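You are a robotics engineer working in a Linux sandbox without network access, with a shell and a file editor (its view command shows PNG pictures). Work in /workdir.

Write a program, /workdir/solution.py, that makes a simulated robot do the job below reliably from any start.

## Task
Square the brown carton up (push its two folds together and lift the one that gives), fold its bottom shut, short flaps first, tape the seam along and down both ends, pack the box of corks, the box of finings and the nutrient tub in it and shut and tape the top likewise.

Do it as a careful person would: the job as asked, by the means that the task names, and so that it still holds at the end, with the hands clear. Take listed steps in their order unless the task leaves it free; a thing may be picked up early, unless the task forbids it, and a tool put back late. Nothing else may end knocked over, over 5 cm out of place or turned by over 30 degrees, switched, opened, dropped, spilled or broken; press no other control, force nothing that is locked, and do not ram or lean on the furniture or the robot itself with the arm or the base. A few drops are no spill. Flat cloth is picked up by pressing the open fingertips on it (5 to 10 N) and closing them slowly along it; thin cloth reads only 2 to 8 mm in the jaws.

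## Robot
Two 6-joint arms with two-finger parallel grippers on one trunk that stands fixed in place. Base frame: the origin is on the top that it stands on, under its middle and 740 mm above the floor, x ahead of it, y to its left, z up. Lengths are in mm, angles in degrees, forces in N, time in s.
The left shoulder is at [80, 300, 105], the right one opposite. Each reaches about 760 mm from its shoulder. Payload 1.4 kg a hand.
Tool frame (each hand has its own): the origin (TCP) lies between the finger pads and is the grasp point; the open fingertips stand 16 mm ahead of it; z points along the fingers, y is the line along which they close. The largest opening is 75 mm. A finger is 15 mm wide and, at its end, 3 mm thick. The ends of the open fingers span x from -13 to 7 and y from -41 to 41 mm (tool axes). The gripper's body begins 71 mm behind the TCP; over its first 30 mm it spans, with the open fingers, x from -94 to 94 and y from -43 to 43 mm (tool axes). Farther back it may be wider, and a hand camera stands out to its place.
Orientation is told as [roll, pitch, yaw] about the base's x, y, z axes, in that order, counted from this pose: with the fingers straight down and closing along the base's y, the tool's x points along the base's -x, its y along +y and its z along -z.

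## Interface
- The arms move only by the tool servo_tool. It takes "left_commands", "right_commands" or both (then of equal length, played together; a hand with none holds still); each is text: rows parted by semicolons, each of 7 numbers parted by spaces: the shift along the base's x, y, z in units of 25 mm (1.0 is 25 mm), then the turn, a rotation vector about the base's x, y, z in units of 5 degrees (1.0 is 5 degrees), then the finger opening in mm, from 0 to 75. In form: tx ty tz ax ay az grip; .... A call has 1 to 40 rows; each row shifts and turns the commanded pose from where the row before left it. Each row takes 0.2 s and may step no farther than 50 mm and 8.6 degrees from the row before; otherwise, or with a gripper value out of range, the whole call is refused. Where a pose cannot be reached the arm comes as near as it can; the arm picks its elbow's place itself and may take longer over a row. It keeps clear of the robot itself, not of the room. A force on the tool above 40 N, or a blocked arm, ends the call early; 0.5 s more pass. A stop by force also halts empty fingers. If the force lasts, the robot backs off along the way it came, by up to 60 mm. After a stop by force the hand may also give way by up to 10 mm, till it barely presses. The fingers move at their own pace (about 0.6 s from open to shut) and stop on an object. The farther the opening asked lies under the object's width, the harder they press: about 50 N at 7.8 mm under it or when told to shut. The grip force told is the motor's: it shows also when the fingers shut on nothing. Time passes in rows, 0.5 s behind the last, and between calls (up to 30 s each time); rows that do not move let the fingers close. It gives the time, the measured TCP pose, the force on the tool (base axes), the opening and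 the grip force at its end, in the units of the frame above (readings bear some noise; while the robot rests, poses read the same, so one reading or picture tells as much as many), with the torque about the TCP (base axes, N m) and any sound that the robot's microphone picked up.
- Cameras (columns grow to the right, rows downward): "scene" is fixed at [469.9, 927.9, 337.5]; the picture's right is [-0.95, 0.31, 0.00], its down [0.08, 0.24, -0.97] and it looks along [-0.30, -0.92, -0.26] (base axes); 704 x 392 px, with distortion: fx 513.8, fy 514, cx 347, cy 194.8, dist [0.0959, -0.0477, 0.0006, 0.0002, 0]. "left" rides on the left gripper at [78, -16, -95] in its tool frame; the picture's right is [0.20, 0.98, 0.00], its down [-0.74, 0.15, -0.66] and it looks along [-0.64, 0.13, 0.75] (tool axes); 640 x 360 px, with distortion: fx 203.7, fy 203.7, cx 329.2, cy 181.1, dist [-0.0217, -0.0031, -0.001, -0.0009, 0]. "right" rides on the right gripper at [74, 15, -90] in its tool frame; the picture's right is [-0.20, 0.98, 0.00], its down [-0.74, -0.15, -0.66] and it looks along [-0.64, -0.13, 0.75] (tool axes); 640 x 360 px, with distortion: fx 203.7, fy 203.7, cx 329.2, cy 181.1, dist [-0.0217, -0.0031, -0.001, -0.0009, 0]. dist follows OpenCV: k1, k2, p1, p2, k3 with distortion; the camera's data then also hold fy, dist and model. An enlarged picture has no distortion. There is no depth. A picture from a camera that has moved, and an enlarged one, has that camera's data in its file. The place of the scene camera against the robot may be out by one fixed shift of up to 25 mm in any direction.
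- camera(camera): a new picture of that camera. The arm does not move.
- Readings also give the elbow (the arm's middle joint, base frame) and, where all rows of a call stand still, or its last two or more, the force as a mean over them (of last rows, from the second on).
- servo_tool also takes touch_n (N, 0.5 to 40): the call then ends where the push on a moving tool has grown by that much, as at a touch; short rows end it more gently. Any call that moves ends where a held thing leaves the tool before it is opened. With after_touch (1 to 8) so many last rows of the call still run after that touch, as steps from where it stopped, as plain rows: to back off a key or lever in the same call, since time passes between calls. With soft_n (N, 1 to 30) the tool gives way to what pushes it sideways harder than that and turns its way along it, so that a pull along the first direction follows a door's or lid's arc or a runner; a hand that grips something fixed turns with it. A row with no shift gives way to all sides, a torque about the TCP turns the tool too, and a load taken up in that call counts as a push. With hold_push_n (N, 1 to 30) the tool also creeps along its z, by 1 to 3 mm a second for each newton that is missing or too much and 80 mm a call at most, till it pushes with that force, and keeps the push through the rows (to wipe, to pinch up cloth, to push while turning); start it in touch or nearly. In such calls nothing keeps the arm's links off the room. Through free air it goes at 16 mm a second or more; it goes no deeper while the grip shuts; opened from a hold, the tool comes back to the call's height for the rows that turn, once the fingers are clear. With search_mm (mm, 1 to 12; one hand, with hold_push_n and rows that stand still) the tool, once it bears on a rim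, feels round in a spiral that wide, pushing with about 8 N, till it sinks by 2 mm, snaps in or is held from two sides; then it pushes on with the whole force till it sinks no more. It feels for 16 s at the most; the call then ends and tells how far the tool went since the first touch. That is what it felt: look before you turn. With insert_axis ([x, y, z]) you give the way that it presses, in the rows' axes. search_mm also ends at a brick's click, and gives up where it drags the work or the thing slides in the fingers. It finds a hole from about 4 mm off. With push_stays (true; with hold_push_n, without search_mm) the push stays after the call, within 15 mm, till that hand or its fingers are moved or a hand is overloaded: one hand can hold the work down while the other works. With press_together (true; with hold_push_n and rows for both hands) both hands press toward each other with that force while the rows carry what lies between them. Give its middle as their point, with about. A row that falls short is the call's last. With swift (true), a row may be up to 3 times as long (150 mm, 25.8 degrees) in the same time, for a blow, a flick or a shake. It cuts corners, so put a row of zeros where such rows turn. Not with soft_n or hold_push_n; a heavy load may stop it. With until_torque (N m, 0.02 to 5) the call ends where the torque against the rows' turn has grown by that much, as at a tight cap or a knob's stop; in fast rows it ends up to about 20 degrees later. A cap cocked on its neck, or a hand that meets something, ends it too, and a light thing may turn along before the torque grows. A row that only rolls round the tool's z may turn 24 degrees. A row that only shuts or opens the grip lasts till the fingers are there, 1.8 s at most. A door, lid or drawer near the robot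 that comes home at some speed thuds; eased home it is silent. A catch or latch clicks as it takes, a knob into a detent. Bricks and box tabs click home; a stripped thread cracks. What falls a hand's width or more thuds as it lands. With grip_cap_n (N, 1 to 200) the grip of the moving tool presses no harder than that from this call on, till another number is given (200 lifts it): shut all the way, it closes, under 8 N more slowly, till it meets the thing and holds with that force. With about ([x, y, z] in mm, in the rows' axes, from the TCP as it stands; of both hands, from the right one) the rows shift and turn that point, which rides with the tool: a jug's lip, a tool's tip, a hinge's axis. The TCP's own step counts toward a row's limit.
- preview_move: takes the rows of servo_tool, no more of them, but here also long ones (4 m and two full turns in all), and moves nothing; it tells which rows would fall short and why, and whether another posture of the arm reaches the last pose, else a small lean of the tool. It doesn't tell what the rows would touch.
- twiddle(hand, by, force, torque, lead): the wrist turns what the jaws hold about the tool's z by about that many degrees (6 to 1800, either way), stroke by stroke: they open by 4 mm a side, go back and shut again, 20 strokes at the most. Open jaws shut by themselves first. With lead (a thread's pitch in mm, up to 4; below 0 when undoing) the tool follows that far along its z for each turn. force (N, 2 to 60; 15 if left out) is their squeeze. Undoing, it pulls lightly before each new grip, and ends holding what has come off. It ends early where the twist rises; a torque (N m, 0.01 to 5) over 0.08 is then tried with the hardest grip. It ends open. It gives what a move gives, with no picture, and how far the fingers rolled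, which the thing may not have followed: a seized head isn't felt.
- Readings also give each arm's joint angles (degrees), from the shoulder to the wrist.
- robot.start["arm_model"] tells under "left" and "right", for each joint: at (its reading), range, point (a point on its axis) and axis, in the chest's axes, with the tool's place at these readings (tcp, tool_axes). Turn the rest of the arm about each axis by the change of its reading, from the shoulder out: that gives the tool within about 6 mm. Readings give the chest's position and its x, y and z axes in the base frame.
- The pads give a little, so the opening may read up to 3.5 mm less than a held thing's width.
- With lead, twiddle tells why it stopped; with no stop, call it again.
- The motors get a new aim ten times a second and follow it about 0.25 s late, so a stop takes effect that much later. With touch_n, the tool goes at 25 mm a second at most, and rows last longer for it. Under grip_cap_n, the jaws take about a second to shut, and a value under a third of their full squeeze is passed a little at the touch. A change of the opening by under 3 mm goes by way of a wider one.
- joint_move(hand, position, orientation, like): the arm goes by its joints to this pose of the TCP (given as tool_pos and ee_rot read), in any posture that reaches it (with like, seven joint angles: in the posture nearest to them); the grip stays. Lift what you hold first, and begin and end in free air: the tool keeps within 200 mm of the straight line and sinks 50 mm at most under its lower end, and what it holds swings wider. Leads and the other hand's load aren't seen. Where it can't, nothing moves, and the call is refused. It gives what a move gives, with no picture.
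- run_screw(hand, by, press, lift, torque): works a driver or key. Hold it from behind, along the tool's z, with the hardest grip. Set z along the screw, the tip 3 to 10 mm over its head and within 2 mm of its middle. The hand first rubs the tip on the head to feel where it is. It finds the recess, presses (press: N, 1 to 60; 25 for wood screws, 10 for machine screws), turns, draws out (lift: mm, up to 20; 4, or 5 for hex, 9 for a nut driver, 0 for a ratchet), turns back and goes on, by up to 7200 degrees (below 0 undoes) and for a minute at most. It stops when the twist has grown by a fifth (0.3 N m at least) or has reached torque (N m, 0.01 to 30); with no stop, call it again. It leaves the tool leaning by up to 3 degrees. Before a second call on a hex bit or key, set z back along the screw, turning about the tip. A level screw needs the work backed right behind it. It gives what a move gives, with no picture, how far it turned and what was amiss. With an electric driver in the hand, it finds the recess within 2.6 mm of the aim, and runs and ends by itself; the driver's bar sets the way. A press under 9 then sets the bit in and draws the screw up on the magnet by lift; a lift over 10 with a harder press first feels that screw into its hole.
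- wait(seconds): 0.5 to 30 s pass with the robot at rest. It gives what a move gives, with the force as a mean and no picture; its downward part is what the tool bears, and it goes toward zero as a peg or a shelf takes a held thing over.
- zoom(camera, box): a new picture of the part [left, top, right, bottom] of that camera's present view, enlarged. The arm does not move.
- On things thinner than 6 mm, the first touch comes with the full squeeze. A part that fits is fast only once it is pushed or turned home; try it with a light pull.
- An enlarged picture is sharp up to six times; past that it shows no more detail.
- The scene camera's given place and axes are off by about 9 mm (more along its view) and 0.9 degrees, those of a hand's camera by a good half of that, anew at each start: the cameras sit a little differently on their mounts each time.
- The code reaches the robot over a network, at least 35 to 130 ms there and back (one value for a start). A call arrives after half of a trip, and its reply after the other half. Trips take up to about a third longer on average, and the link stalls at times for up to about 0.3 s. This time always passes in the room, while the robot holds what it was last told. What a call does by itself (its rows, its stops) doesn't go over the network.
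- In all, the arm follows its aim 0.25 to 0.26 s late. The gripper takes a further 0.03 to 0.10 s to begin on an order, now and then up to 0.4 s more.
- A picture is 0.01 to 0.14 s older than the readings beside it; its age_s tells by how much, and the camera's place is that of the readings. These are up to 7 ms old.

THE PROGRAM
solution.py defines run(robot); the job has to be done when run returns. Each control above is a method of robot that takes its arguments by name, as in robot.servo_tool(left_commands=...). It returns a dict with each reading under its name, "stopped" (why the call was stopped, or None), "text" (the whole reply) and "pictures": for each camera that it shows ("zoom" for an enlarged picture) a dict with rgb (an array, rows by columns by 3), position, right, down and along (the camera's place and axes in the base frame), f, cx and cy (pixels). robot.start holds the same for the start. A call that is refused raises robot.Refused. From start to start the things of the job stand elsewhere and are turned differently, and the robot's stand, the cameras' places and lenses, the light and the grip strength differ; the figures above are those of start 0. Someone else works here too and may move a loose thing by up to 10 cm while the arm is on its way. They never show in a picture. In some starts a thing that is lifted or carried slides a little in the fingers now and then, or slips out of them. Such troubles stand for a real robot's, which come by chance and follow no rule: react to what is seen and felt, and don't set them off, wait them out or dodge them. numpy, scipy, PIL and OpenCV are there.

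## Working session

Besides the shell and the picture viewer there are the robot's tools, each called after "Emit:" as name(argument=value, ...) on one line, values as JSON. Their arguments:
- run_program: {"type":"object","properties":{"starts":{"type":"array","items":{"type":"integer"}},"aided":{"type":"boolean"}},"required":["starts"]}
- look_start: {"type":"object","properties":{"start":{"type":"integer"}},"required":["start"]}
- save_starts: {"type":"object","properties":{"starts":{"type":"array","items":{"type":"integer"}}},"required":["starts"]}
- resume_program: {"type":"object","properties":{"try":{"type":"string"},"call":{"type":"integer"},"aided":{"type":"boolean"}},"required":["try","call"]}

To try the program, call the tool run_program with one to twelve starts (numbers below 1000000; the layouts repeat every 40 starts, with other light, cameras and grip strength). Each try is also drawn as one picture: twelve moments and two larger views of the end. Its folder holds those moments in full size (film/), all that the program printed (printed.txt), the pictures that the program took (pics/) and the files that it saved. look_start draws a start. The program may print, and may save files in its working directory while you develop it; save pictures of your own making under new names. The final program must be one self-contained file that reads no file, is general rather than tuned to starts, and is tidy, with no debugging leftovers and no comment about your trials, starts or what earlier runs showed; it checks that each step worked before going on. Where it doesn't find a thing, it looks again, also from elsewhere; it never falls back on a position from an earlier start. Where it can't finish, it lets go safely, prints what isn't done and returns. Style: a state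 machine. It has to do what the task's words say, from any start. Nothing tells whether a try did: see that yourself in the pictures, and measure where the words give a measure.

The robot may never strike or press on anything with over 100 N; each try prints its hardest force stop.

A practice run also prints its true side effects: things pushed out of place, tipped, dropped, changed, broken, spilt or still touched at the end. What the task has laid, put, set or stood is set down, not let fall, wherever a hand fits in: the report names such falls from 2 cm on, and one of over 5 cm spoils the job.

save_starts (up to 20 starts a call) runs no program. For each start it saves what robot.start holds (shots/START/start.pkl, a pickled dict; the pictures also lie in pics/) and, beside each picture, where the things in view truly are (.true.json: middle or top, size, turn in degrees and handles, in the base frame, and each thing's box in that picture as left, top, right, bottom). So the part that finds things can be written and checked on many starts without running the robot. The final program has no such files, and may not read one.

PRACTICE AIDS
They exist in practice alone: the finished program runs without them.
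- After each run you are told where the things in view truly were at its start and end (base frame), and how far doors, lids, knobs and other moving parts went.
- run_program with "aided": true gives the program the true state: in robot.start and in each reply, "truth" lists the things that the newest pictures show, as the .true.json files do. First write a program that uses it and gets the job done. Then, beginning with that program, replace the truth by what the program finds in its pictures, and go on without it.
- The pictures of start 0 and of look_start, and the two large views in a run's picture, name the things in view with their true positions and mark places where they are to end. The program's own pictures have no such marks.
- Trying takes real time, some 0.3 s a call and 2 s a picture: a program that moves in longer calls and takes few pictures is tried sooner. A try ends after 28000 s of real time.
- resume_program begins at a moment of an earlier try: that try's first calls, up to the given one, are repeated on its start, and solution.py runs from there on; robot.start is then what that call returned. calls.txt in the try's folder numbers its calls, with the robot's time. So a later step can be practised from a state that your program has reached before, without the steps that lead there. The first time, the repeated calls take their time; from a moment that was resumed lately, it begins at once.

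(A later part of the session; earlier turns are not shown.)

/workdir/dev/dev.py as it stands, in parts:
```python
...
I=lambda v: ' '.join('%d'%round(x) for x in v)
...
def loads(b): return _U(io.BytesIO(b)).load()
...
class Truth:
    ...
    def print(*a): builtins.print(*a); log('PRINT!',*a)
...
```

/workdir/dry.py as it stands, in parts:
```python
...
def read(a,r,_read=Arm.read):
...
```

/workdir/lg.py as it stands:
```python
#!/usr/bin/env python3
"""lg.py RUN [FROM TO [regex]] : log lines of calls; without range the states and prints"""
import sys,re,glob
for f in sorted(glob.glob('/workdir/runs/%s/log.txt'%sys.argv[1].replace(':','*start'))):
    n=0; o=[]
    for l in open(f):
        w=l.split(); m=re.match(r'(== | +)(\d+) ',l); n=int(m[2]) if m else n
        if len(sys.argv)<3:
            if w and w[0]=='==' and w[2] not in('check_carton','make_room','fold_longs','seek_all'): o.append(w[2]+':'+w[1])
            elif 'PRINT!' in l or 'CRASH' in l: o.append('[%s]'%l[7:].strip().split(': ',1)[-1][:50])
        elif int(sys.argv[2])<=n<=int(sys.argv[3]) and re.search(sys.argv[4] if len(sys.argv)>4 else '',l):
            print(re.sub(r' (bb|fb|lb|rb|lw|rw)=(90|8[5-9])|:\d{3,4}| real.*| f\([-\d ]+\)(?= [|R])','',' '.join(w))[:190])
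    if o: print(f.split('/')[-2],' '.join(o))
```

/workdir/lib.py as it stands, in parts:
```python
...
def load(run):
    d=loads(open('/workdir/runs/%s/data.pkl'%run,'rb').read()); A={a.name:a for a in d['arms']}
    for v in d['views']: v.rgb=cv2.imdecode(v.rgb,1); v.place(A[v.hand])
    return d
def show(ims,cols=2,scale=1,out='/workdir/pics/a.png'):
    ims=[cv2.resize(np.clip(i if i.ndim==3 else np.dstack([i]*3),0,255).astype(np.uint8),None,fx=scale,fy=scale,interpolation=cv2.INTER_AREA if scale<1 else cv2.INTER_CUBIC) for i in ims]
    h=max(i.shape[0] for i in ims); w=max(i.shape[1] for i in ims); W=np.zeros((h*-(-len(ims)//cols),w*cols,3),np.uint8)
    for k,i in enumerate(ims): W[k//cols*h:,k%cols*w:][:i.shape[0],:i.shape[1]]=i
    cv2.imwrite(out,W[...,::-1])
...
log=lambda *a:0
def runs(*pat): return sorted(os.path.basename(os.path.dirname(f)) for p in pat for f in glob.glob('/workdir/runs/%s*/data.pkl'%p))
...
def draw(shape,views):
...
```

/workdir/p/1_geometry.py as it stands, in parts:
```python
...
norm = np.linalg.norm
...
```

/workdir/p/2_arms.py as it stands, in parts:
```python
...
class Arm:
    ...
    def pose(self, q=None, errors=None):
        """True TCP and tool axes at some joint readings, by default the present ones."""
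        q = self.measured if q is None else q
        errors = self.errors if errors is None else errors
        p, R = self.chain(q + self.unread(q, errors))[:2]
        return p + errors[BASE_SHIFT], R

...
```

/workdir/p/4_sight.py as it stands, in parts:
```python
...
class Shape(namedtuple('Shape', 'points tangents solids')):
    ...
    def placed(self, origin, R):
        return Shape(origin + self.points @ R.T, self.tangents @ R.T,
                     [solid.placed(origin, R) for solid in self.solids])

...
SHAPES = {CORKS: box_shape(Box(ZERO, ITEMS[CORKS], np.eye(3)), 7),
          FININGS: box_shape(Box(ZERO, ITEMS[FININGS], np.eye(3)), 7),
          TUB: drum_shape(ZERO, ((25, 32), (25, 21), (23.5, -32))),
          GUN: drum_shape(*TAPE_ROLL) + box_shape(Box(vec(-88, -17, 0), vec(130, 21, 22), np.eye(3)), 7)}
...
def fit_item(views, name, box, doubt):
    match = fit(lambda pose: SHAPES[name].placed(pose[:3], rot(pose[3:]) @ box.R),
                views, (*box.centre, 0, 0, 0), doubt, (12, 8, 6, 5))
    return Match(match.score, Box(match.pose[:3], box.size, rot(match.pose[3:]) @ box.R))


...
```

Emit:
run_program(starts=[1040,1047,1048,1049,1051,1054,1075,1079,1042,1056], aided=true)

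```text
start 1040: the program ran to its end; ended at 2543 s after 1362 calls; force stops 0; side effects: none; picture: runs/061_start1040/film.png
truly, at the start (base frame, mm): brown carton middle [325.0, 113.0, 14.0], turned 107.0 degrees; box of corks middle [290.0, -106.0, 37.0], turned -18.0 degrees; brown carton inside top [367.0, 126.0, 91.0], turned 107.0 degrees; box of finings middle [509.0, -98.0, 18.0], turned 102.0 degrees; nutrient tub middle [186.0, -96.0, 44.0], turned 87.0 degrees; brown carton back bottom flap middle [367.0, 282.0, 23.0], turned to 0.0 degrees (shut 90.0, open 0.0); brown carton back wall middle [282.0, 257.0, 23.0], turned to 178.0 degrees (shut 90.0, open 0.0); packing board middle [306.0, 205.0, 6.0], turned 88.0 degrees; brown carton front bottom flap middle [410.0, 139.0, 14.0], turned to 0.0 degrees (shut 90.0, open 0.0); brown carton left bottom flap middle [416.0, 104.0, 20.0], turned to 0.0 degrees (shut 90.0, open 0.0); brown carton back top flap middle [197.0, 232.0, 23.0], turned to 0.0 degrees (shut 90.0, open 0.0); brown carton left wall middle [335.0, 80.0, 20.0], turned to 2.0 degrees (shut 90.0, open 0.0); red tape gun middle [314.0, 518.0, 41.0], turned -177.0 degrees; brown carton left top flap middle [253.0, 55.0, 20.0], turned to 0.0 degrees (shut 90.0, open 0.0)
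truly, at the end (base frame, mm): brown carton middle [310.0, 121.0, 64.0], turned 10.0 degrees; box of corks middle [222.0, -323.0, 25.0], turned -1.0 degrees; brown carton inside top [323.0, 45.0, 20.0], turned 10.0 degrees; box of finings middle [344.0, -321.0, 18.0], turned -1.0 degrees; red tape gun middle [299.0, 522.0, 41.0], turned -177.0 degrees; brown carton back wall middle [338.0, -30.0, 64.0], turned to 90.6 degrees (shut 90.0, open 0.0); brown carton back top flap middle [338.0, -30.0, 153.0], turned to 0.1 degrees (shut 90.0, open 0.0); brown carton left wall middle [214.0, 26.0, 64.0], turned to 89.4 degrees (shut 90.0, open 0.0); brown carton left top flap middle [214.0, 26.0, 149.0], turned to 0.3 degrees (shut 90.0, open 0.0); packing board middle [306.0, 205.0, 6.0], turned 88.0 degrees; brown carton back bottom flap middle [331.0, 8.0, 14.0], turned to 90.2 degrees (shut 90.0, open 0.0); brown carton front top flap middle [310.0, 121.0, 153.0], turned to 0.7 degrees (shut 90.0, open 0.0); brown carton front bottom flap middle [316.0, 83.0, 14.0], turned to 90.1 degrees (shut 90.0, open 0.0); brown carton right wall middle [434.0, 65.0, 64.0], turned to 89.4 degrees (shut 90.0, open 0.0); brown carton right top flap middle [434.0, 65.0, 149.0], turned to -0.0 degrees (shut 90.0, open 0.0)
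truly, parts that move: brown carton back bottom flap turns from 90 (shut) to 0 (open) degrees: 0 at the start, -1.5 to 90.3 on the way, 90.2 at the end; brown carton back wall turns from 90 (shut) to 0 (open) degrees: 178 at the start, 45 to 178 on the way, 90.6 at the end; brown carton front bottom flap turns from 90 (shut) to 0 (open) degrees: 0 at the start, -0.6 to 90.3 on the way, 90.1 at the end; brown carton left bottom flap turns from 90 (shut) to 0 (open) degrees: 0 at the start, 0 to 148.1 on the way, 89.8 at the end; brown carton back top flap turns from 90 (shut) to 0 (open) degrees: 0 at the start, 0 to 2.5 on the way, 0.1 at the end; brown carton left wall turns from 90 (shut) to 0 (open) degrees: 2 at the start, 2 to 135 on the way, 89.4 at the end; brown carton left top flap turns from 90 (shut) to 0 (open) degrees: 0 at the start, 0 to 0.4 on the way, 0.3 at the end; brown carton front top flap turns from 90 (shut) to 0 (open) degrees: 0 at the start, -0.2 to 1.8 on the way, 0.7 at the end
pack: the box of corks is not in the fingers
make_room: a move ended early (stopped in row 6 (right hand): the held thing left the tool; the commanded pose is now the measured one)
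make_room: a move ended early (stopped in row 1 (right hand): the held thing left the tool; the commanded pose is now the measured one)
STOPPED at make_room

start 1047: the program ran to its end; ended at 1760 s after 775 calls; force stops 0; side effects: parcel back bottom is still touched; parcel front bottom is still touched; picture: runs/061_start1047/film.png
truly, at the start (base frame, mm): brown carton middle [361.0, 81.0, 14.0], turned 163.0 degrees; box of corks middle [289.0, -248.0, 37.0], turned 57.0 degrees; brown carton inside top [375.0, 123.0, 91.0], turned 163.0 degrees; box of finings middle [119.0, -147.0, 34.0], turned 145.0 degrees; nutrient tub middle [290.0, -102.0, 44.0], turned 178.0 degrees; brown carton front bottom flap middle [388.0, 165.0, 14.0], turned to 0.0 degrees (shut 90.0, open 0.0); brown carton left bottom flap middle [420.0, 151.0, 20.0], turned to 0.0 degrees (shut 90.0, open 0.0); red tape gun middle [342.0, 453.0, 41.0], turned -178.0 degrees; brown carton back bottom flap middle [245.0, 211.0, 23.0], turned to 0.0 degrees (shut 90.0, open 0.0); packing board middle [331.0, 140.0, 6.0], turned 87.0 degrees; brown carton right bottom flap middle [210.0, 217.0, 16.0], turned to -0.0 degrees (shut 90.0, open 0.0); brown carton left wall middle [395.0, 70.0, 20.0], turned to 2.0 degrees (shut 90.0, open 0.0); brown carton back wall middle [218.0, 126.0, 23.0], turned to 178.0 degrees (shut 90.0, open 0.0); brown carton left top flap middle [369.0, -11.0, 20.0], turned to 0.0 degrees (shut 90.0, open 0.0); brown carton front top flap middle [335.0, -4.0, 14.0], turned to 0.0 degrees (shut 90.0, open 0.0); brown carton back top flap middle [192.0, 41.0, 23.0], turned to 0.0 degrees (shut 90.0, open 0.0)
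truly, at the end (base frame, mm): brown carton middle [330.0, 127.0, 138.0], turned -165.0 degrees; box of corks middle [246.0, -327.0, 25.0], turned 0.0 degrees; brown carton inside top [351.0, 53.0, 183.0], turned -165.0 degrees; box of finings middle [354.0, -324.0, 28.0], turned -178.0 degrees; nutrient tub middle [436.0, -332.0, 32.0], turned 179.0 degrees; brown carton left bottom flap middle [421.0, 72.0, 185.0], turned to 90.0 degrees (shut 90.0, open 0.0); brown carton back bottom flap middle [359.0, 15.0, 189.0], turned to 90.3 degrees (shut 90.0, open 0.0); brown carton front bottom flap middle [340.0, 90.0, 189.0], turned to 90.3 degrees (shut 90.0, open 0.0); brown carton left wall middle [458.0, 82.0, 138.0], turned to 89.1 degrees (shut 90.0, open 0.0); brown carton back wall middle [369.0, -22.0, 138.0], turned to 90.9 degrees (shut 90.0, open 0.0); brown carton left top flap middle [457.0, 82.0, 54.0], turned to 0.9 degrees (shut 90.0, open 0.0); brown carton right wall middle [242.0, 22.0, 138.0], turned to 89.1 degrees (shut 90.0, open 0.0); brown carton back top flap middle [369.0, -22.0, 50.0], turned to 0.3 degrees (shut 90.0, open 0.0); brown carton front top flap middle [330.0, 126.0, 50.0], turned to 0.7 degrees (shut 90.0, open 0.0); brown carton right top flap middle [242.0, 23.0, 54.0], turned to 0.0 degrees (shut 90.0, open 0.0); packing board middle [331.0, 140.0, 6.0], turned 87.0 degrees
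truly, parts that move: brown carton front bottom flap turns from 90 (shut) to 0 (open) degrees: 0 at the start, -0.4 to 90.3 on the way, 90.3 at the end; brown carton left bottom flap turns from 90 (shut) to 0 (open) degrees: 0 at the start, 0 to 148.4 on the way, 90 at the end; brown carton back bottom flap turns from 90 (shut) to 0 (open) degrees: 0 at the start, -1.5 to 90.3 on the way, 90.3 at the end; brown carton right bottom flap turns from 90 (shut) to 0 (open) degrees: -0 at the start, -0.1 to 148.3 on the way, 90 at the end; brown carton left wall turns from 90 (shut) to 0 (open) degrees: 2 at the start, 2 to 135 on the way, 89.1 at the end; brown carton back wall turns from 90 (shut) to 0 (open) degrees: 178 at the start, 45 to 178 on the way, 90.9 at the end; brown carton left top flap turns from 90 (shut) to 0 (open) degrees: 0 at the start, 0 to 1.7 on the way, 0.9 at the end; brown carton front top flap turns from 90 (shut) to 0 (open) degrees: 0 at the start, -0.3 to 1.7 on the way, 0.7 at the end
stand_up: the carton does not seem to be where it was
tape_far_end: the roller of the tape gun does not follow the carton
The bottom lacks tape at 3 spots.
tape_far_end: a move ended early (out of reach)
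The bottom lacks tape at 3 spots.
fold_bottom_longs: the long flaps catch on the short ones
The bottom lacks tape at 3 spots.
check_shut: a long flap has sprung up again
recover: the left hand cannot reach [363. 208. 300.]
recover: the left hand cannot reach [364. 208. 298.]
STOPPED at recover

start 1048: the simulator could not run this start; take another

start 1049: the program ran to its end; ended at 2283 s after 1289 calls; force stops 0; side effects: none; picture: runs/061_start1049/film.png
truly, at the start (base frame, mm): brown carton middle [370.0, 43.0, 14.0], turned 85.0 degrees; box of corks middle [510.0, -173.0, 31.0], turned 88.0 degrees; brown carton inside top [414.0, 39.0, 91.0], turned 85.0 degrees; box of finings middle [129.0, -119.0, 34.0], turned 137.0 degrees; nutrient tub middle [391.0, -195.0, 44.0], turned 150.0 degrees; brown carton back wall middle [382.0, 193.0, 23.0], turned to 178.0 degrees (shut 90.0, open 0.0); brown carton right bottom flap middle [470.0, 220.0, 16.0], turned to -0.0 degrees (shut 90.0, open 0.0); brown carton back bottom flap middle [471.0, 185.0, 23.0], turned to 0.0 degrees (shut 90.0, open 0.0); brown carton back top flap middle [294.0, 200.0, 23.0], turned to 0.0 degrees (shut 90.0, open 0.0); packing board middle [330.0, 182.0, 6.0], turned 89.0 degrees; red tape gun middle [332.0, 495.0, 41.0], turned -176.0 degrees; brown carton front bottom flap middle [458.0, 36.0, 14.0], turned to 0.0 degrees (shut 90.0, open 0.0); brown carton front top flap middle [281.0, 51.0, 14.0], turned to 0.0 degrees (shut 90.0, open 0.0); brown carton left wall middle [367.0, 8.0, 20.0], turned to 2.0 degrees (shut 90.0, open 0.0); brown carton left bottom flap middle [451.0, 1.0, 20.0], turned to 0.0 degrees (shut 90.0, open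 0.0); brown carton left top flap middle [282.0, 15.0, 20.0], turned to 0.0 degrees (shut 90.0, open 0.0)
truly, at the end (base frame, mm): brown carton middle [370.0, 43.0, 14.0], turned 85.0 degrees; box of corks middle [209.0, -325.0, 25.0], turned -179.0 degrees; brown carton inside top [414.0, 39.0, 91.0], turned 85.0 degrees; box of finings middle [129.0, -119.0, 34.0], turned 137.0 degrees; nutrient tub middle [391.0, -195.0, 44.0], turned 150.0 degrees; red tape gun middle [332.0, 495.0, 41.0], turned -176.0 degrees; brown carton right top flap middle [301.0, 235.0, 16.0], turned to -0.0 degrees (shut 90.0, open 0.0); brown carton left top flap middle [282.0, 15.0, 20.0], turned to 0.0 degrees (shut 90.0, open 0.0); brown carton back top flap middle [294.0, 200.0, 23.0], turned to 0.0 degrees (shut 90.0, open 0.0); brown carton left wall middle [367.0, 8.0, 20.0], turned to 2.0 degrees (shut 90.0, open 0.0); brown carton right wall middle [385.0, 228.0, 16.0], turned to 2.0 degrees (shut 90.0, open 0.0); brown carton front top flap middle [281.0, 51.0, 14.0], turned to 0.0 degrees (shut 90.0, open 0.0); brown carton back wall middle [382.0, 193.0, 23.0], turned to 178.0 degrees (shut 90.0, open 0.0); packing board middle [330.0, 182.0, 6.0], turned 89.0 degrees; brown carton left bottom flap middle [451.0, 1.0, 20.0], turned to 0.0 degrees (shut 90.0, open 0.0); brown carton right bottom flap middle [470.0, 220.0, 16.0], turned to -0.0 degrees (shut 90.0, open 0.0)
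truly, parts that move: brown carton back wall turns from 90 (shut) to 0 (open) degrees: 178 at the start, 178 to 178 on the way, 178 at the end; brown carton right bottom flap turns from 90 (shut) to 0 (open) degrees: -0 at the start, -0 to -0 on the way, -0 at the end; brown carton back bottom flap turns from 90 (shut) to 0 (open) degrees: 0 at the start, 0 to 0 on the way, 0 at the end; brown carton back top flap turns from 90 (shut) to 0 (open) degrees: 0 at the start, 0 to 0 on the way, 0 at the end; brown carton front bottom flap turns from 90 (shut) to 0 (open) degrees: 0 at the start, 0 to 0 on the way, 0 at the end; brown carton front top flap turns from 90 (shut) to 0 (open) degrees: 0 at the start, 0 to 0 on the way, 0 at the end; brown carton left wall turns from 90 (shut) to 0 (open) degrees: 2 at the start, 2 to 2 on the way, 2 at the end; brown carton left bottom flap turns from 90 (shut) to 0 (open) degrees: 0 at the start, 0 to 0 on the way, 0 at the end
make_room: the box of corks does not seem to be where it was
make_room: the box of corks does not seem to be where it was
make_room: the box of corks does not seem to be where it was
make_room: the box of corks does not seem to be where it was
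make_room: the box of corks does not seem to be where it was
make_room: the box of corks does not seem to be where it was
make_room: the box of corks does not seem to be where it was
STOPPED at recover

start 1051: the program ran to its end; ended at 2161 s after 980 calls; force stops 0; side effects: none; picture: runs/061_start1051/film.png
truly, at the start (base frame, mm): brown carton middle [348.0, -25.0, 14.0], turned 89.0 degrees; box of corks middle [232.0, -215.0, 37.0], turned -86.0 degrees; brown carton inside top [392.0, -26.0, 91.0], turned 89.0 degrees; box of finings middle [322.0, -229.0, 40.0], turned 103.0 degrees; nutrient tub middle [421.0, -181.0, 44.0], turned -148.0 degrees; red tape gun middle [329.0, 363.0, 41.0], turned -176.0 degrees; brown carton right bottom flap middle [435.0, 159.0, 16.0], turned to -0.0 degrees (shut 90.0, open 0.0); brown carton right wall middle [350.0, 160.0, 16.0], turned to 2.0 degrees (shut 90.0, open 0.0); brown carton back wall middle [350.0, 125.0, 23.0], turned to 178.0 degrees (shut 90.0, open 0.0); brown carton back bottom flap middle [438.0, 124.0, 23.0], turned to 0.0 degrees (shut 90.0, open 0.0); brown carton back top flap middle [261.0, 126.0, 23.0], turned to 0.0 degrees (shut 90.0, open 0.0); brown carton left bottom flap middle [432.0, -61.0, 20.0], turned to 0.0 degrees (shut 90.0, open 0.0); brown carton left wall middle [347.0, -60.0, 20.0], turned to 2.0 degrees (shut 90.0, open 0.0); packing board middle [329.0, 50.0, 6.0], turned 89.0 degrees; brown carton left top flap middle [262.0, -59.0, 20.0], turned to 0.0 degrees (shut 90.0, open 0.0); brown carton front bottom flap middle [436.0, -26.0, 14.0], turned to 0.0 degrees (shut 90.0, open 0.0)
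truly, at the end (base frame, mm): brown carton middle [319.0, 122.0, 139.0], turned -164.0 degrees; box of corks middle [239.0, -324.0, 37.0], turned 1.0 degrees; brown carton inside top [340.0, 48.0, 183.0], turned -164.0 degrees; nutrient tub middle [427.0, -323.0, 44.0], turned -147.0 degrees; brown carton front bottom flap middle [330.0, 85.0, 189.0], turned to 90.1 degrees (shut 90.0, open 0.0); brown carton back bottom flap middle [347.0, 10.0, 189.0], turned to 90.3 degrees (shut 90.0, open 0.0); brown carton left bottom flap middle [409.0, 68.0, 185.0], turned to 90.1 degrees (shut 90.0, open 0.0); brown carton back wall middle [357.0, -27.0, 139.0], turned to 91.6 degrees (shut 90.0, open 0.0); brown carton right bottom flap middle [268.0, 27.0, 185.0], turned to 90.0 degrees (shut 90.0, open 0.0); brown carton left wall middle [446.0, 78.0, 139.0], turned to 88.4 degrees (shut 90.0, open 0.0); brown carton right wall middle [231.0, 17.0, 139.0], turned to 88.4 degrees (shut 90.0, open 0.0); brown carton front top flap middle [320.0, 122.0, 50.0], turned to 0.8 degrees (shut 90.0, open 0.0); brown carton back top flap middle [357.0, -27.0, 50.0], turned to -0.3 degrees (shut 90.0, open 0.0); packing board middle [328.0, 50.0, 6.0], turned 89.0 degrees
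truly, parts that move: brown carton right bottom flap turns from 90 (shut) to 0 (open) degrees: -0 at the start, -0 to 147.1 on the way, 90 at the end; brown carton right wall turns from 90 (shut) to 0 (open) degrees: 2 at the start, 2 to 135 on the way, 88.4 at the end; brown carton back wall turns from 90 (shut) to 0 (open) degrees: 178 at the start, 45 to 178 on the way, 91.6 at the end; brown carton back bottom flap turns from 90 (shut) to 0 (open) degrees: 0 at the start, -1.4 to 90.3 on the way, 90.3 at the end; brown carton back top flap turns from 90 (shut) to 0 (open) degrees: 0 at the start, -0.7 to 2 on the way, -0.3 at the end; brown carton left bottom flap turns from 90 (shut) to 0 (open) degrees: 0 at the start, 0 to 148.9 on the way, 90.1 at the end; brown carton left wall turns from 90 (shut) to 0 (open) degrees: 2 at the start, 2 to 135 on the way, 88.4 at the end; brown carton left top flap turns from 90 (shut) to 0 (open) degrees: 0 at the start, 0 to 0 on the way, 0 at the end
stand_up: the carton does not seem to be where it was
The bottom lacks tape at 2 spots.
fold_bottom_longs: the long flaps catch on the short ones
The bottom lacks tape at 2 spots.
fold_bottom_longs: the long flaps catch on the short ones
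The bottom lacks tape at 2 spots.
fold_bottom_longs: the long flaps catch on the short ones
The bottom lacks tape at 2 spots.
fold_bottom_longs: the long flaps catch on the short ones
The bottom lacks tape at 2 spots.
fold_bottom_longs: the long flaps catch on the short ones
The bottom lacks tape at 2 spots.
fold_bottom_longs: the long flaps catch on the short ones
STOPPED at recover

start 1054: the program ran to its end; ended at 1441 s after 638 calls; force stops 0; side effects: none; picture: runs/061_start1054/film.png
truly, at the start (base frame, mm): box of corks middle [239.0, -222.0, 37.0], turned 116.0 degrees; brown carton inside top [348.0, 111.0, 91.0], turned -173.0 degrees; box of finings middle [517.0, -118.0, 28.0], turned 90.0 degrees; nutrient tub middle [343.0, -174.0, 44.0], turned -165.0 degrees; brown carton left bottom flap middle [377.0, 156.0, 20.0], turned to 0.0 degrees (shut 90.0, open 0.0); brown carton front bottom flap middle [342.0, 155.0, 14.0], turned to 0.0 degrees (shut 90.0, open 0.0); packing board middle [323.0, 162.0, 6.0], turned 91.0 degrees; red tape gun middle [312.0, 475.0, 41.0], turned -174.0 degrees; brown carton left wall middle [388.0, 71.0, 20.0], turned to 2.0 degrees (shut 90.0, open 0.0); brown carton back bottom flap middle [193.0, 135.0, 23.0], turned to 0.0 degrees (shut 90.0, open 0.0); brown carton front top flap middle [365.0, -21.0, 14.0], turned to 0.0 degrees (shut 90.0, open 0.0); brown carton left top flap middle [399.0, -13.0, 20.0], turned to 0.0 degrees (shut 90.0, open 0.0); brown carton right bottom flap middle [159.0, 127.0, 16.0], turned to -0.0 degrees (shut 90.0, open 0.0); brown carton back top flap middle [216.0, -41.0, 23.0], turned to 0.0 degrees (shut 90.0, open 0.0); brown carton back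 wall middle [205.0, 47.0, 23.0], turned to 178.0 degrees (shut 90.0, open 0.0)
truly, at the end (base frame, mm): brown carton middle [313.0, 129.0, 64.0], turned 11.0 degrees; red tape gun middle [316.0, 478.0, 41.0], turned -174.0 degrees; brown carton front top flap middle [321.0, 91.0, 115.0], turned to 90.1 degrees (shut 90.0, open 0.0); packing board middle [323.0, 162.0, 6.0], turned 91.0 degrees; brown carton right top flap middle [402.0, 67.0, 111.0], turned to 90.0 degrees (shut 90.0, open 0.0); brown carton left top flap middle [257.0, 40.0, 111.0], turned to 90.0 degrees (shut 90.0, open 0.0); brown carton front bottom flap middle [321.0, 91.0, 14.0], turned to 90.0 degrees (shut 90.0, open 0.0); brown carton right wall middle [439.0, 75.0, 64.0], turned to 89.1 degrees (shut 90.0, open 0.0); brown carton back top flap middle [338.0, 16.0, 115.0], turned to 90.3 degrees (shut 90.0, open 0.0); brown carton left wall middle [220.0, 32.0, 64.0], turned to 89.1 degrees (shut 90.0, open 0.0); brown carton back wall middle [345.0, -22.0, 64.0], turned to 90.9 degrees (shut 90.0, open 0.0)
truly, parts that move: brown carton left bottom flap turns from 90 (shut) to 0 (open) degrees: 0 at the start, 0 to 148.5 on the way, 89.7 at the end; brown carton front bottom flap turns from 90 (shut) to 0 (open) degrees: 0 at the start, 0 to 90.3 on the way, 90 at the end; brown carton left wall turns from 90 (shut) to 0 (open) degrees: 2 at the start, 2 to 135 on the way, 89.1 at the end; brown carton back bottom flap turns from 90 (shut) to 0 (open) degrees: 0 at the start, -1.2 to 90.3 on the way, 90 at the end; brown carton front top flap turns from 90 (shut) to 0 (open) degrees: 0 at the start, -0.1 to 90.3 on the way, 90.1 at the end; brown carton left top flap turns from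 90 (shut) to 0 (open) degrees: 0 at the start, -1.5 to 115.7 on the way, 90 at the end; brown carton right bottom flap turns from 90 (shut) to 0 (open) degrees: -0 at the start, -0.1 to 143.9 on the way, 89.7 at the end; brown carton back top flap turns from 90 (shut) to 0 (open) degrees: 0 at the start, -0.2 to 90.3 on the way, 90.3 at the end
take_gun: the tape gun does not seem to be where it was
The job is done.

start 1075: the program ran to its end; ended at 1698 s after 808 calls; force stops 0; side effects: none; picture: runs/061_start1075/film.png
truly, at the start (base frame, mm): box of corks middle [225.0, -147.0, 37.0], turned 73.0 degrees; brown carton inside top [337.0, 164.0, 91.0], turned 57.0 degrees; box of finings middle [372.0, -139.0, 40.0], turned 95.0 degrees; nutrient tub middle [98.0, 11.0, 24.0], turned -92.0 degrees; brown carton back wall middle [382.0, 314.0, 23.0], turned to 178.0 degrees (shut 90.0, open 0.0); brown carton right wall middle [401.0, 343.0, 16.0], turned to 2.0 degrees (shut 90.0, open 0.0); brown carton back bottom flap middle [456.0, 265.0, 23.0], turned to 0.0 degrees (shut 90.0, open 0.0); brown carton right bottom flap middle [472.0, 296.0, 16.0], turned to -0.0 degrees (shut 90.0, open 0.0); packing board middle [338.0, 243.0, 6.0], turned 88.0 degrees; brown carton back top flap middle [308.0, 362.0, 23.0], turned to 0.0 degrees (shut 90.0, open 0.0); brown carton right top flap middle [330.0, 390.0, 16.0], turned to -0.0 degrees (shut 90.0, open 0.0); brown carton front bottom flap middle [374.0, 140.0, 14.0], turned to 0.0 degrees (shut 90.0, open 0.0); brown carton left wall middle [280.0, 159.0, 20.0], turned to 2.0 degrees (shut 90.0, open 0.0); brown carton front top flap middle [225.0, 237.0, 14.0], turned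 to 0.0 degrees (shut 90.0, open 0.0); brown carton left bottom flap middle [352.0, 112.0, 20.0], turned to 0.0 degrees (shut 90.0, open 0.0); brown carton left top flap middle [209.0, 206.0, 20.0], turned to 0.0 degrees (shut 90.0, open 0.0)
truly, at the end (base frame, mm): brown carton middle [324.0, 122.0, 64.0], turned 12.0 degrees; packing board middle [338.0, 243.0, 6.0], turned 88.0 degrees; brown carton front top flap middle [332.0, 85.0, 115.0], turned to 90.2 degrees (shut 90.0, open 0.0); red tape gun middle [343.0, 560.0, 41.0], turned -178.0 degrees; brown carton right top flap middle [411.0, 62.0, 111.0], turned to 90.0 degrees (shut 90.0, open 0.0); brown carton front bottom flap middle [332.0, 85.0, 14.0], turned to 90.0 degrees (shut 90.0, open 0.0); brown carton right wall middle [448.0, 69.0, 64.0], turned to 90.9 degrees (shut 90.0, open 0.0); brown carton back top flap middle [345.0, 9.0, 115.0], turned to 90.3 degrees (shut 90.0, open 0.0); brown carton back wall middle [353.0, -29.0, 64.0], turned to 89.1 degrees (shut 90.0, open 0.0); brown carton left wall middle [229.0, 24.0, 64.0], turned to 90.9 degrees (shut 90.0, open 0.0)
truly, parts that move: brown carton back wall turns from 90 (shut) to 0 (open) degrees: 178 at the start, 45 to 178 on the way, 89.1 at the end; brown carton right wall turns from 90 (shut) to 0 (open) degrees: 2 at the start, 2 to 135 on the way, 90.9 at the end; brown carton back bottom flap turns from 90 (shut) to 0 (open) degrees: 0 at the start, -2.3 to 90.3 on the way, 90 at the end; brown carton right bottom flap turns from 90 (shut) to 0 (open) degrees: -0 at the start, -0 to 148.9 on the way, 89.7 at the end; brown carton back top flap turns from 90 (shut) to 0 (open) degrees: 0 at the start, -2.6 to 90.3 on the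 way, 90.3 at the end; brown carton right top flap turns from 90 (shut) to 0 (open) degrees: -0 at the start, -0 to 149.1 on the way, 90 at the end; brown carton front bottom flap turns from 90 (shut) to 0 (open) degrees: 0 at the start, -0.1 to 90.3 on the way, 90 at the end; brown carton left wall turns from 90 (shut) to 0 (open) degrees: 2 at the start, 2 to 135 on the way, 90.9 at the end
pack: the nutrient tub is not to be seen
seek_all: the nutrient tub is not to be seen
The job is done.

start 1079: the program ran to its end; ended at 1410 s after 602 calls; force stops 0; side effects: none; picture: runs/061_start1079/film.png
truly, at the start (base frame, mm): brown carton middle [321.0, 147.0, 14.0], turned 88.0 degrees; box of corks middle [169.0, -11.0, 37.0], turned -35.0 degrees; brown carton inside top [366.0, 145.0, 91.0], turned 88.0 degrees; box of finings middle [300.0, -116.0, 40.0], turned -164.0 degrees; nutrient tub middle [516.0, -104.0, 24.0], turned 88.0 degrees; brown carton back bottom flap middle [416.0, 293.0, 23.0], turned to 0.0 degrees (shut 90.0, open 0.0); brown carton right bottom flap middle [414.0, 328.0, 16.0], turned to -0.0 degrees (shut 90.0, open 0.0); brown carton back wall middle [328.0, 296.0, 23.0], turned to 178.0 degrees (shut 90.0, open 0.0); packing board middle [305.0, 222.0, 6.0], turned 88.0 degrees; brown carton front bottom flap middle [410.0, 143.0, 14.0], turned to 0.0 degrees (shut 90.0, open 0.0); brown carton back top flap middle [239.0, 300.0, 23.0], turned to 0.0 degrees (shut 90.0, open 0.0); brown carton left bottom flap middle [405.0, 108.0, 20.0], turned to 0.0 degrees (shut 90.0, open 0.0); brown carton left wall middle [320.0, 112.0, 20.0], turned to 2.0 degrees (shut 90.0, open 0.0); brown carton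 front top flap middle [233.0, 150.0, 14.0], turned to 0.0 degrees (shut 90.0, open 0.0); brown carton left top flap middle [235.0, 115.0, 20.0], turned to 0.0 degrees (shut 90.0, open 0.0); red tape gun middle [314.0, 535.0, 41.0], turned -177.0 degrees
truly, at the end (base frame, mm): brown carton middle [314.0, 125.0, 64.0], turned 12.0 degrees; packing board middle [305.0, 222.0, 6.0], turned 88.0 degrees; brown carton front top flap middle [322.0, 88.0, 115.0], turned to 90.2 degrees (shut 90.0, open 0.0); red tape gun middle [302.0, 539.0, 41.0], turned -178.0 degrees; brown carton right top flap middle [404.0, 65.0, 111.0], turned to 90.0 degrees (shut 90.0, open 0.0); brown carton right wall middle [441.0, 74.0, 64.0], turned to 89.2 degrees (shut 90.0, open 0.0); brown carton back top flap middle [341.0, 13.0, 115.0], turned to 90.3 degrees (shut 90.0, open 0.0); brown carton back wall middle [349.0, -25.0, 64.0], turned to 90.8 degrees (shut 90.0, open 0.0); brown carton left wall middle [222.0, 27.0, 64.0], turned to 89.2 degrees (shut 90.0, open 0.0); brown carton back bottom flap middle [341.0, 13.0, 14.0], turned to 90.0 degrees (shut 90.0, open 0.0)
truly, parts that move: brown carton back bottom flap turns from 90 (shut) to 0 (open) degrees: 0 at the start, -1.8 to 90.3 on the way, 90 at the end; brown carton right bottom flap turns from 90 (shut) to 0 (open) degrees: -0 at the start, -0 to 147.1 on the way, 89.7 at the end; brown carton back wall turns from 90 (shut) to 0 (open) degrees: 178 at the start, 45 to 178 on the way, 90.8 at the end; brown carton front bottom flap turns from 90 (shut) to 0 (open) degrees: 0 at the start, -0.1 to 90.3 on the way, 90 at the end; brown carton back top flap turns from 90 (shut) to 0 (open) degrees: 0 at the start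, -0.4 to 90.3 on the way, 90.3 at the end; brown carton left bottom flap turns from 90 (shut) to 0 (open) degrees: 0 at the start, 0 to 147.9 on the way, 89.7 at the end; brown carton left wall turns from 90 (shut) to 0 (open) degrees: 2 at the start, 2 to 135 on the way, 89.2 at the end; brown carton front top flap turns from 90 (shut) to 0 (open) degrees: 0 at the start, 0 to 90.3 on the way, 90.2 at the end
The job is done.

start 1042: the simulator could not run this start; take another

start 1056: the program ran to its end; ended at 1318 s after 594 calls; force stops 0; side effects: none; picture: runs/061_start1056/film.png
truly, at the start (base frame, mm): box of corks middle [188.0, -179.0, 37.0], turned -32.0 degrees; brown carton inside top [388.0, 200.0, 91.0], turned 166.0 degrees; box of finings middle [315.0, -173.0, 40.0], turned 98.0 degrees; nutrient tub middle [478.0, -104.0, 44.0], turned -39.0 degrees; brown carton front bottom flap middle [399.0, 243.0, 14.0], turned to 0.0 degrees (shut 90.0, open 0.0); brown carton left bottom flap middle [432.0, 231.0, 20.0], turned to 0.0 degrees (shut 90.0, open 0.0); brown carton back bottom flap middle [253.0, 278.0, 23.0], turned to 0.0 degrees (shut 90.0, open 0.0); brown carton left wall middle [412.0, 148.0, 20.0], turned to 2.0 degrees (shut 90.0, open 0.0); packing board middle [337.0, 151.0, 6.0], turned 88.0 degrees; red tape gun middle [346.0, 463.0, 41.0], turned -177.0 degrees; brown carton right bottom flap middle [218.0, 283.0, 16.0], turned to -0.0 degrees (shut 90.0, open 0.0); brown carton back wall middle [232.0, 192.0, 23.0], turned to 178.0 degrees (shut 90.0, open 0.0); brown carton left top flap middle [392.0, 66.0, 20.0], turned to 0.0 degrees (shut 90.0, open 0.0); brown carton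 front top flap middle [357.0, 70.0, 14.0], turned to 0.0 degrees (shut 90.0, open 0.0); brown carton back top flap middle [211.0, 106.0, 23.0], turned to 0.0 degrees (shut 90.0, open 0.0)
truly, at the end (base frame, mm): brown carton middle [320.0, 133.0, 64.0], turned 13.0 degrees; red tape gun middle [350.0, 465.0, 41.0], turned -177.0 degrees; brown carton front top flap middle [329.0, 96.0, 115.0], turned to 90.1 degrees (shut 90.0, open 0.0); packing board middle [337.0, 151.0, 6.0], turned 88.0 degrees; brown carton right top flap middle [411.0, 74.0, 111.0], turned to 90.1 degrees (shut 90.0, open 0.0); brown carton left top flap middle [267.0, 43.0, 111.0], turned to 90.0 degrees (shut 90.0, open 0.0); brown carton front bottom flap middle [329.0, 96.0, 14.0], turned to 90.0 degrees (shut 90.0, open 0.0); brown carton right wall middle [448.0, 83.0, 64.0], turned to 88.8 degrees (shut 90.0, open 0.0); brown carton back top flap middle [349.0, 21.0, 115.0], turned to 90.3 degrees (shut 90.0, open 0.0); brown carton left wall middle [230.0, 34.0, 64.0], turned to 88.8 degrees (shut 90.0, open 0.0); brown carton back wall middle [357.0, -16.0, 64.0], turned to 91.2 degrees (shut 90.0, open 0.0)
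truly, parts that move: brown carton front bottom flap turns from 90 (shut) to 0 (open) degrees: 0 at the start, -0.3 to 90.3 on the way, 90 at the end; brown carton left bottom flap turns from 90 (shut) to 0 (open) degrees: 0 at the start, 0 to 148 on the way, 89.7 at the end; brown carton back bottom flap turns from 90 (shut) to 0 (open) degrees: 0 at the start, -1.5 to 90.3 on the way, 90 at the end; brown carton left wall turns from 90 (shut) to 0 (open) degrees: 2 at the start, 2 to 135 on the way, 88.8 at the end; brown carton right bottom flap turns from 90 (shut) to 0 (open) degrees: -0 at the start, -0.1 to 143.6 on the way, 89.7 at the end; brown carton back wall turns from 90 (shut) to 0 (open) degrees: 178 at the start, 45 to 178 on the way, 91.2 at the end; brown carton left top flap turns from 90 (shut) to 0 (open) degrees: 0 at the start, -1.4 to 115.7 on the way, 90 at the end; brown carton front top flap turns from 90 (shut) to 0 (open) degrees: 0 at the start, 0 to 90.3 on the way, 90.1 at the end
The job is done.
```

```bash
cd /workdir; ls runs | grep 061 | tr '\n' ' '; ./lg.py 061:1040 | cut -c330-900;  ./lg.py 061:1040 420 500 'pick|set_aside|find_item|PRINT' | cut -d'|' -f1 | cut -c1-100 | head -34
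```

```text
061_start1040 061_start1042 061_start1047 061_start1048 061_start1049 061_start1051 061_start1054 061_start1056 061_start1075 061_start1079  move ended early (stopped in row 6 (right hand):] recover:747 [a move ended early (stopped in row 1 (right hand):] recover:1134 [STOPPED at make_room]
# find_item box of corks (214 -265 27) y-179 t2 s0.63 0s
# find_item box of finings (344 -320 17) y178 t89 s0.63 0s
464 pick R(210 -271 100) e(-1 -5 -1) r(0 0 1) w74.6 
467 pick R(210 -271 63) e(-2 -5 0) r(0 0 1) w70.7 
469 pick R(210 -262 30) e(-2 4 -1) r(0 0 0) w70.7 
470 pick R(211 -260 29) e(0 5 -2) r(0 0 0) w47.3 
471 pick R(214 -261 111) e(2 4 -5) r(1 -1 0) w47.2 
472 set_aside R(227 -326 109) e(1 -4 -2) r(0 -1 0) w47.2 
473 set_aside R(220 -328 29) e(-5 -6 3) r(0 1 1) w47.0 
474 set_aside R(223 -329 25) e(-2 -7 -1) r(0 0 1) w63.0 
475 set_aside R(226 -329 92) e(1 -7 -4) r(0 -1 1) w63.0 
476 pick R(227 -328 96) e(-1 -6 -1) r(0 0 1) w75.0 
479 pick R(218 -334 58) e(-2 -5 -2) r(0 0 0) w70.3 
482 pick R(218 -331 27) e(-3 -1 0) r(-1 1 0) w70.3 
483 pick R(219 -331 25) e(-1 -2 -2) r(-1 1 0) w46.7 
484 pick R(224 -331 111) e(4 -2 -1) r(-1 -1 0) w47.8 
485 set_aside R(224 -324 110) e(-1 -2 -2) r(0 0 -1) w46.7 
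486 set_aside R(221 -323 26) e(-4 -1 -1) r(0 0 -1) w46.7 
487 set_aside R(222 -323 24) e(-3 -1 -3) r(0 0 -1) w62.6 
488 set_aside R(228 -323 93) e(3 -1 -4) r(0 -1 -1) w62.6 
489 pick R(226 -322 95) e(-1 0 -2) r(0 0 -1) w74.6 
492 pick R(216 -324 58) e(-5 -1 -1) r(0 0 -1) w70.7 
495 pick R(220 -321 26) e(-1 2 -2) r(1 0 0) w70.7 
496 pick R(221 -321 24) e(0 3 -3) r(1 0 0) w46.7 
497 pick R(229 -321 109) e(8 2 -3) r(0 -1 0) w46.7 
498 set_aside R(229 -321 109) e(2 1 -2) r(0 -1 -1) w46.7 
499 set_aside R(225 -320 25) e(-1 2 -1) r(0 0 -1) w46.7 
500 set_aside R(224 -320 24) e(-2 2 -1) r(0 0 -1) w62.6 
```

```bash
cd /workdir && ./lg.py 061:1049 97 260 'pick|set_aside|find_item|PRINT' | cut -d'|' -f1 | cut -c1-100 | head -30
```

```text
# find_item box of corks (512 -172 26) y88 t80 s0.59 1s
# find_item box of finings (132 -119 37) y137 t8 s0.62 3s
# find_item nutrient tub (393 -194 41) y0 t0 s0.68 0s
100 pick R(513 -169 98) e(-1 0 0) r(0 1 0) w75.0 
103 pick R(516 -174 57) e(-1 -2 -4) r(0 1 -1) w71.9 
107 pick R(516 -173 28) e(0 -1 0) r(0 0 0) w71.9 
108 pick R(514 -173 28) e(-2 -1 -1) r(-1 0 1) w46.8 
109 pick R(516 -173 115) e(-1 -1 2) r(0 0 1) w46.8 
110 set_aside R(224 -324 111) e(-4 -2 1) r(0 1 0) w46.8 
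111 set_aside R(227 -325 25) e(-2 -3 0) r(0 0 1) w46.8 
112 set_aside R(228 -325 24) e(0 -3 -1) r(0 0 1) w62.9 
113 set_aside R(231 -325 95) e(2 -3 0) r(0 0 1) w62.9 
114 pick R(228 -325 97) e(1 -3 2) r(0 0 1) w74.7 
117 pick R(221 -327 57) e(-3 -2 0) r(0 0 0) w71.9 
119 pick R(222 -324 24) e(-1 2 -1) r(0 0 -1) w71.9 
120 pick R(224 -324 23) e(0 2 -3) r(0 0 -1) w46.8 
121 pick R(227 -324 108) e(3 2 -2) r(0 -1 -1) w46.8 
122 set_aside R(226 -319 109) e(0 3 0) r(0 0 0) w46.8 
123 set_aside R(223 -318 24) e(-3 4 -1) r(0 0 -1) w46.8 
124 set_aside R(224 -319 23) e(-2 3 -2) r(0 0 -1) w62.9 
125 set_aside R(226 -319 95) e(0 3 0) r(0 0 -1) w62.9 
126 pick R(226 -319 95) e(-2 3 0) r(0 0 -1) w74.7 
129 pick R(220 -317 57) e(-2 2 0) r(0 0 0) w71.9 
131 pick R(219 -322 24) e(-3 -2 -1) r(0 0 1) w71.9 
132 pick R(220 -322 22) e(-2 -2 -3) r(0 0 1) w46.8 
133 pick R(225 -323 108) e(3 -3 -2) r(0 -1 1) w46.8 
134 set_aside R(224 -325 108) e(-1 -3 -1) r(0 0 1) w46.8 
135 set_aside R(224 -325 23) e(0 -3 -1) r(0 0 1) w46.8 
136 set_aside R(224 -325 22) e(0 -3 -2) r(0 0 1) w62.6 
137 set_aside R(226 -325 93) e(1 -3 -1) r(-1 -1 1) w62.6 
```

```bash
cd /workdir && export OMP_NUM_THREADS=1 && cat > t.py <<'E'
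exec(open('/workdir/lib.py').read())
ims=[]
for r in runs('061'):
    d=load(r); V=[v for v in d['views'] if v.state in('pack','make_room') and v.hand=='right' and v.eye[2]<290 and v.opening>70 and v.n-2 in d['states']]; o=[]; k=0
    L=open('runs/%s/log.txt'%r).read()
    for v in V:
        if ' %d pick:'%(v.n-2) not in L: continue
        j=loads(d['states'][v.n-2])[0]
        n=min(j.items,key=lambda n:norm(j.items[n].centre[:2]-j.right.p[:2])); b=j.items[n]; m=fit_item([v],n,b,(8,8,1,2,2,6)); t=v.truth.get(n)
        if m.score<.5 or t and norm(m.pose.centre-t['centre'])>7: o.append('%d%s %.2f'%(v.n,n.split()[-1][0],m.score)+(' b(%s) m(%s)'%(I(b.centre-t['centre']),I(m.pose.centre-t['centre'])) if t else ''))
        if m.score<.42 and k<2: ims+=draw(SHAPES[n].placed(m.pose.centre,m.pose.R),[v]); k+=1
    print(r[9:],'; '.join(o[:6]))
show(ims,3,.5)
E
python3 t.py; ./lg.py 061:1040 405 421 'pick|PRINT|pack' | cut -d'|' -f1 | cut -c1-100; ls runs/061_start1048 runs/061_start1042
```

```text
1040 114f 0.69 b(2 2 -5) m(1 5 -5)
1047 115f 0.50 b(2 4 2) m(2 2 2)
1049 102c 0.38 b(2 1 -5) m(5 -1 -6); 340c 0.24 b(15 0 -3) m(15 1 -3); 473c 0.49 b(11 3 -2) m(4 1 -2); 499c 0.25 b(15 3 -2) m(13 2 -2); 632c 0.50 b(12 0 -2) m(3 1 -2); 739c 0.29 b(15 1 -2) m(14 2 -2)
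1051 125t 0.63 b(1 2 -7) m(3 2 -7)
1054 
1056 
1075 
1079 434t 0.49 b(4 -2 -1) m(2 -1 -1)
405 pack R(291 33 269) e(1 -3 2) r(0 0 1) w62.4 
== 411 pack t=935
412 pack L(311 322 214) e(4 2 4) r(1 -1 -1) w75.0 
413 pick R(253 -325 95) e(-1 -3 -2) r(0 0 0) w75.0 
416 pick R(245 -331 59) e(-2 -2 0) r(0 0 0) w70.2 
418 pick R(246 -332 27) e(-1 -3 0) r(-1 0 -1) w70.2 
419 pick R(248 -332 25) e(0 -3 -2) r(-1 0 -1) w0.0 
PRINT! pack: the box of corks is not in the fingers
runs/061_start1042:
log.txt
pics
printed.txt
solution.py

runs/061_start1048:
log.txt
pics
printed.txt
solution.py
```

```bash
cd /workdir && for s in 1042 1048; do tail -2 runs/061_start$s/log.txt | cut -c1-120; grep "^==" runs/061_start$s/log.txt | tail -1; cat runs/061_start$s/printed.txt | tail -3; done; ./lg.py 061:1051 170 215 'find_c|stays|PRINT|stand_up' | cut -c1-130; ./lg.py 061:1051 340 420 'tape_far|fit_held|bare|PRINT|>>' | cut -c1-130 | head -30
```

```text
  100 pick:1447 R(189 -104 112) e(-2 0 1) r(0 0 0) w74.9 | lw=2 C(355 173 14) y0  
  103 pick:1453 R(186 -103 73) e(-3 0 -1) r(0 1 -1) w69.9 | lw=2 C(355 173 14) y0  
== 99 make_room t=134 real 200 430MB
  97 roam:1294 R(316 -230 255) e(0 1 -1) r(0 0 1) w74.9 | lw=2 C(331 157 14) y-3  
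    # find_flat (331 158 12) y-4.4 o2 f(0 0 0 0) s0.41 14s
== 0 survey t=0 real 0 86MB
# carton_stays True s0.38 0s
# find_carton (360 -24 12) y23.9 o1 f(0 0 0 0) s0.36 8s
# carton_stays True s0.36 0s
# fit_held_gun 186 30 -10 s0.83 0s
# fit_held_gun 186 30 -9 s0.81 0s
# fit_held_gun 187 30 -12 s0.82 0s
# fit_held_gun 187 28 -9 s0.85 0s
```

```bash
cd /workdir && ./lg.py 061:1051 | cut -c1-420; ./lg.py 061:1051 215 290 'find_c|stays|PRINT|stand_up' | cut -c1-120 | head -9; ./lg.py 061:1047 190 290 'find_c|stays|PRINT|stand_up' | cut -c1-120 | grep -B4 -A2 PRINT; ./lg.py 061:1051 420 470 'tape_far|fit_held|bare|PRINT|>>' | cut -c1-130 | head -30
```

```text
061_start1051 survey:0 shift_gun:137 drag:172 square_up:192 stand_up:221 [the carton does not seem to be where it was] recover:227 stand_up:289 fold_bottom_shorts:312 slide_carton:332 fold_bottom_longs:354 hold_shut:363 check_shut:366 take_gun:372 tape_near_end:383 tape_seam:404 tape_far_end:422 return_gun:440 check_tape:449 [The bottom lacks tape at 2 spots.] fold_bottom_longs:469 [the long flaps catch on the short 
# find_carton (360 -20 12) y24.3 o90 f(0 0 0 0) s0.37 3s
== 221 stand_up t=424
222 stand_up R(308 -322 208) e(1 -2 -2) r(-1 0 0) w74.7 | C(356 -22 14) y24
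223 stand_up L(484 69 169) e(0 -1 1) r(0 1 0) w44.0 | C(356 -22 14) y24
# carton_stays False s0.37 0s
PRINT! stand_up: the carton does not seem to be where it was
# find_carton (359 -19 12) y24.3 o90 f(0 0 0 0) s0.35 8s
# find_carton (358 -21 12) y24.2 o90 f(0 0 0 0) s0.37 3s
== 289 stand_up t=566
== 194 stand_up t=395
195 stand_up R(310 -320 215) e(3 0 4) r(-1 -1 0) w75.0 | C(339 -30 14) y28
196 stand_up L(460 68 165) e(0 0 -3) r(0 -1 0) w43.9 | C(339 -30 14) y28
# carton_stays False s0.35 0s
PRINT! stand_up: the carton does not seem to be where it was
# find_carton (341 -26 12) y27.5 o90 f(0 0 0 0) s0.35 3s
# find_carton (341 -26 12) y27.5 o90 f(0 0 0 0) s0.35 2s
== 422 tape_far_end t=901
423 tape_far_end R(377 2 188) e(-3 -1 -6) r(0 2 0) w60.7 F(0 0 -20) | C(342 48 138) y15
424 tape_far_end L(455 83 197) e(-2 1 -6) r(0 0 -1) w21.8 | C(342 48 138) y15
425 tape_far_end L(468 85 194) e(1 2 -3) r(0 -1 -1) w21.8 | C(342 48 138) y15
426 tape_far_end L(472 83 175) e(8 1 -8) r(0 -2 0) w21.8 | C(342 48 138) y15
427 tape_far_end L(473 84 180) e(14 2 -6) r(0 -5 1) w21.8 | C(342 48 138) y15
428 tape_far_end L(465 85 175) e(11 3 -10) r(0 -2 1) w21.8 | C(342 48 138) y15
429 tape_far_end L(465 84 176) e(12 3 -12) r(0 -2 1) w21.8 | C(342 48 138) y15
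430 tape_far_end L(462 80 181) e(16 1 -10) r(0 -4 1) w21.8 F(-3 -1 0) | C(342 48 138) y15 rip
431 tape_far_end L(460 80 185) e(12 -1 -4) r(0 -4 1) w21.8 F(-7 -2 0) | C(341 48 138) y15
432 tape_far_end L(457 83 171) e(9 0 -1) r(0 -2 1) w21.8 F(-7 -2 0) | C(341 48 138) y15 rip
433 tape_far_end L(455 83 156) e(7 1 1) r(0 -2 1) w21.8 F(-7 -2 0) | C(340 48 138) y15 rip
434 tape_far_end L(455 82 142) e(6 1 4) r(0 -2 1) w21.8 F(-7 -2 0) | C(340 47 138) y15
435 tape_far_end L(454 82 130) e(6 1 4) r(0 -2 1) w21.8 F(-7 -2 0) | C(339 47 138) y15
436 tape_far_end L(454 79 121) e(5 -1 -5) r(0 -2 0) w21.8 F(-7 -2 0) | C(339 47 138) y15
437 tape_far_end L(453 79 130) e(5 -2 -1) r(0 0 1) w21.8 F(-7 -2 0) | C(338 48 138) y15 snap
438 tape_far_end L(462 86 125) e(-2 0 -5) r(0 0 -1) w21.8 | C(338 48 138) y15
439 tape_far_end L(492 112 235) e(2 2 5) r(0 -2 -1) w21.8 | C(338 48 138) y15
# fit_held_gun 187 31 -9 s0.86 0s
# bare_spots 2 s0.37 0s
# bare_spots 2 s0.38 0s
PRINT! The bottom lacks tape at 2 spots.
```

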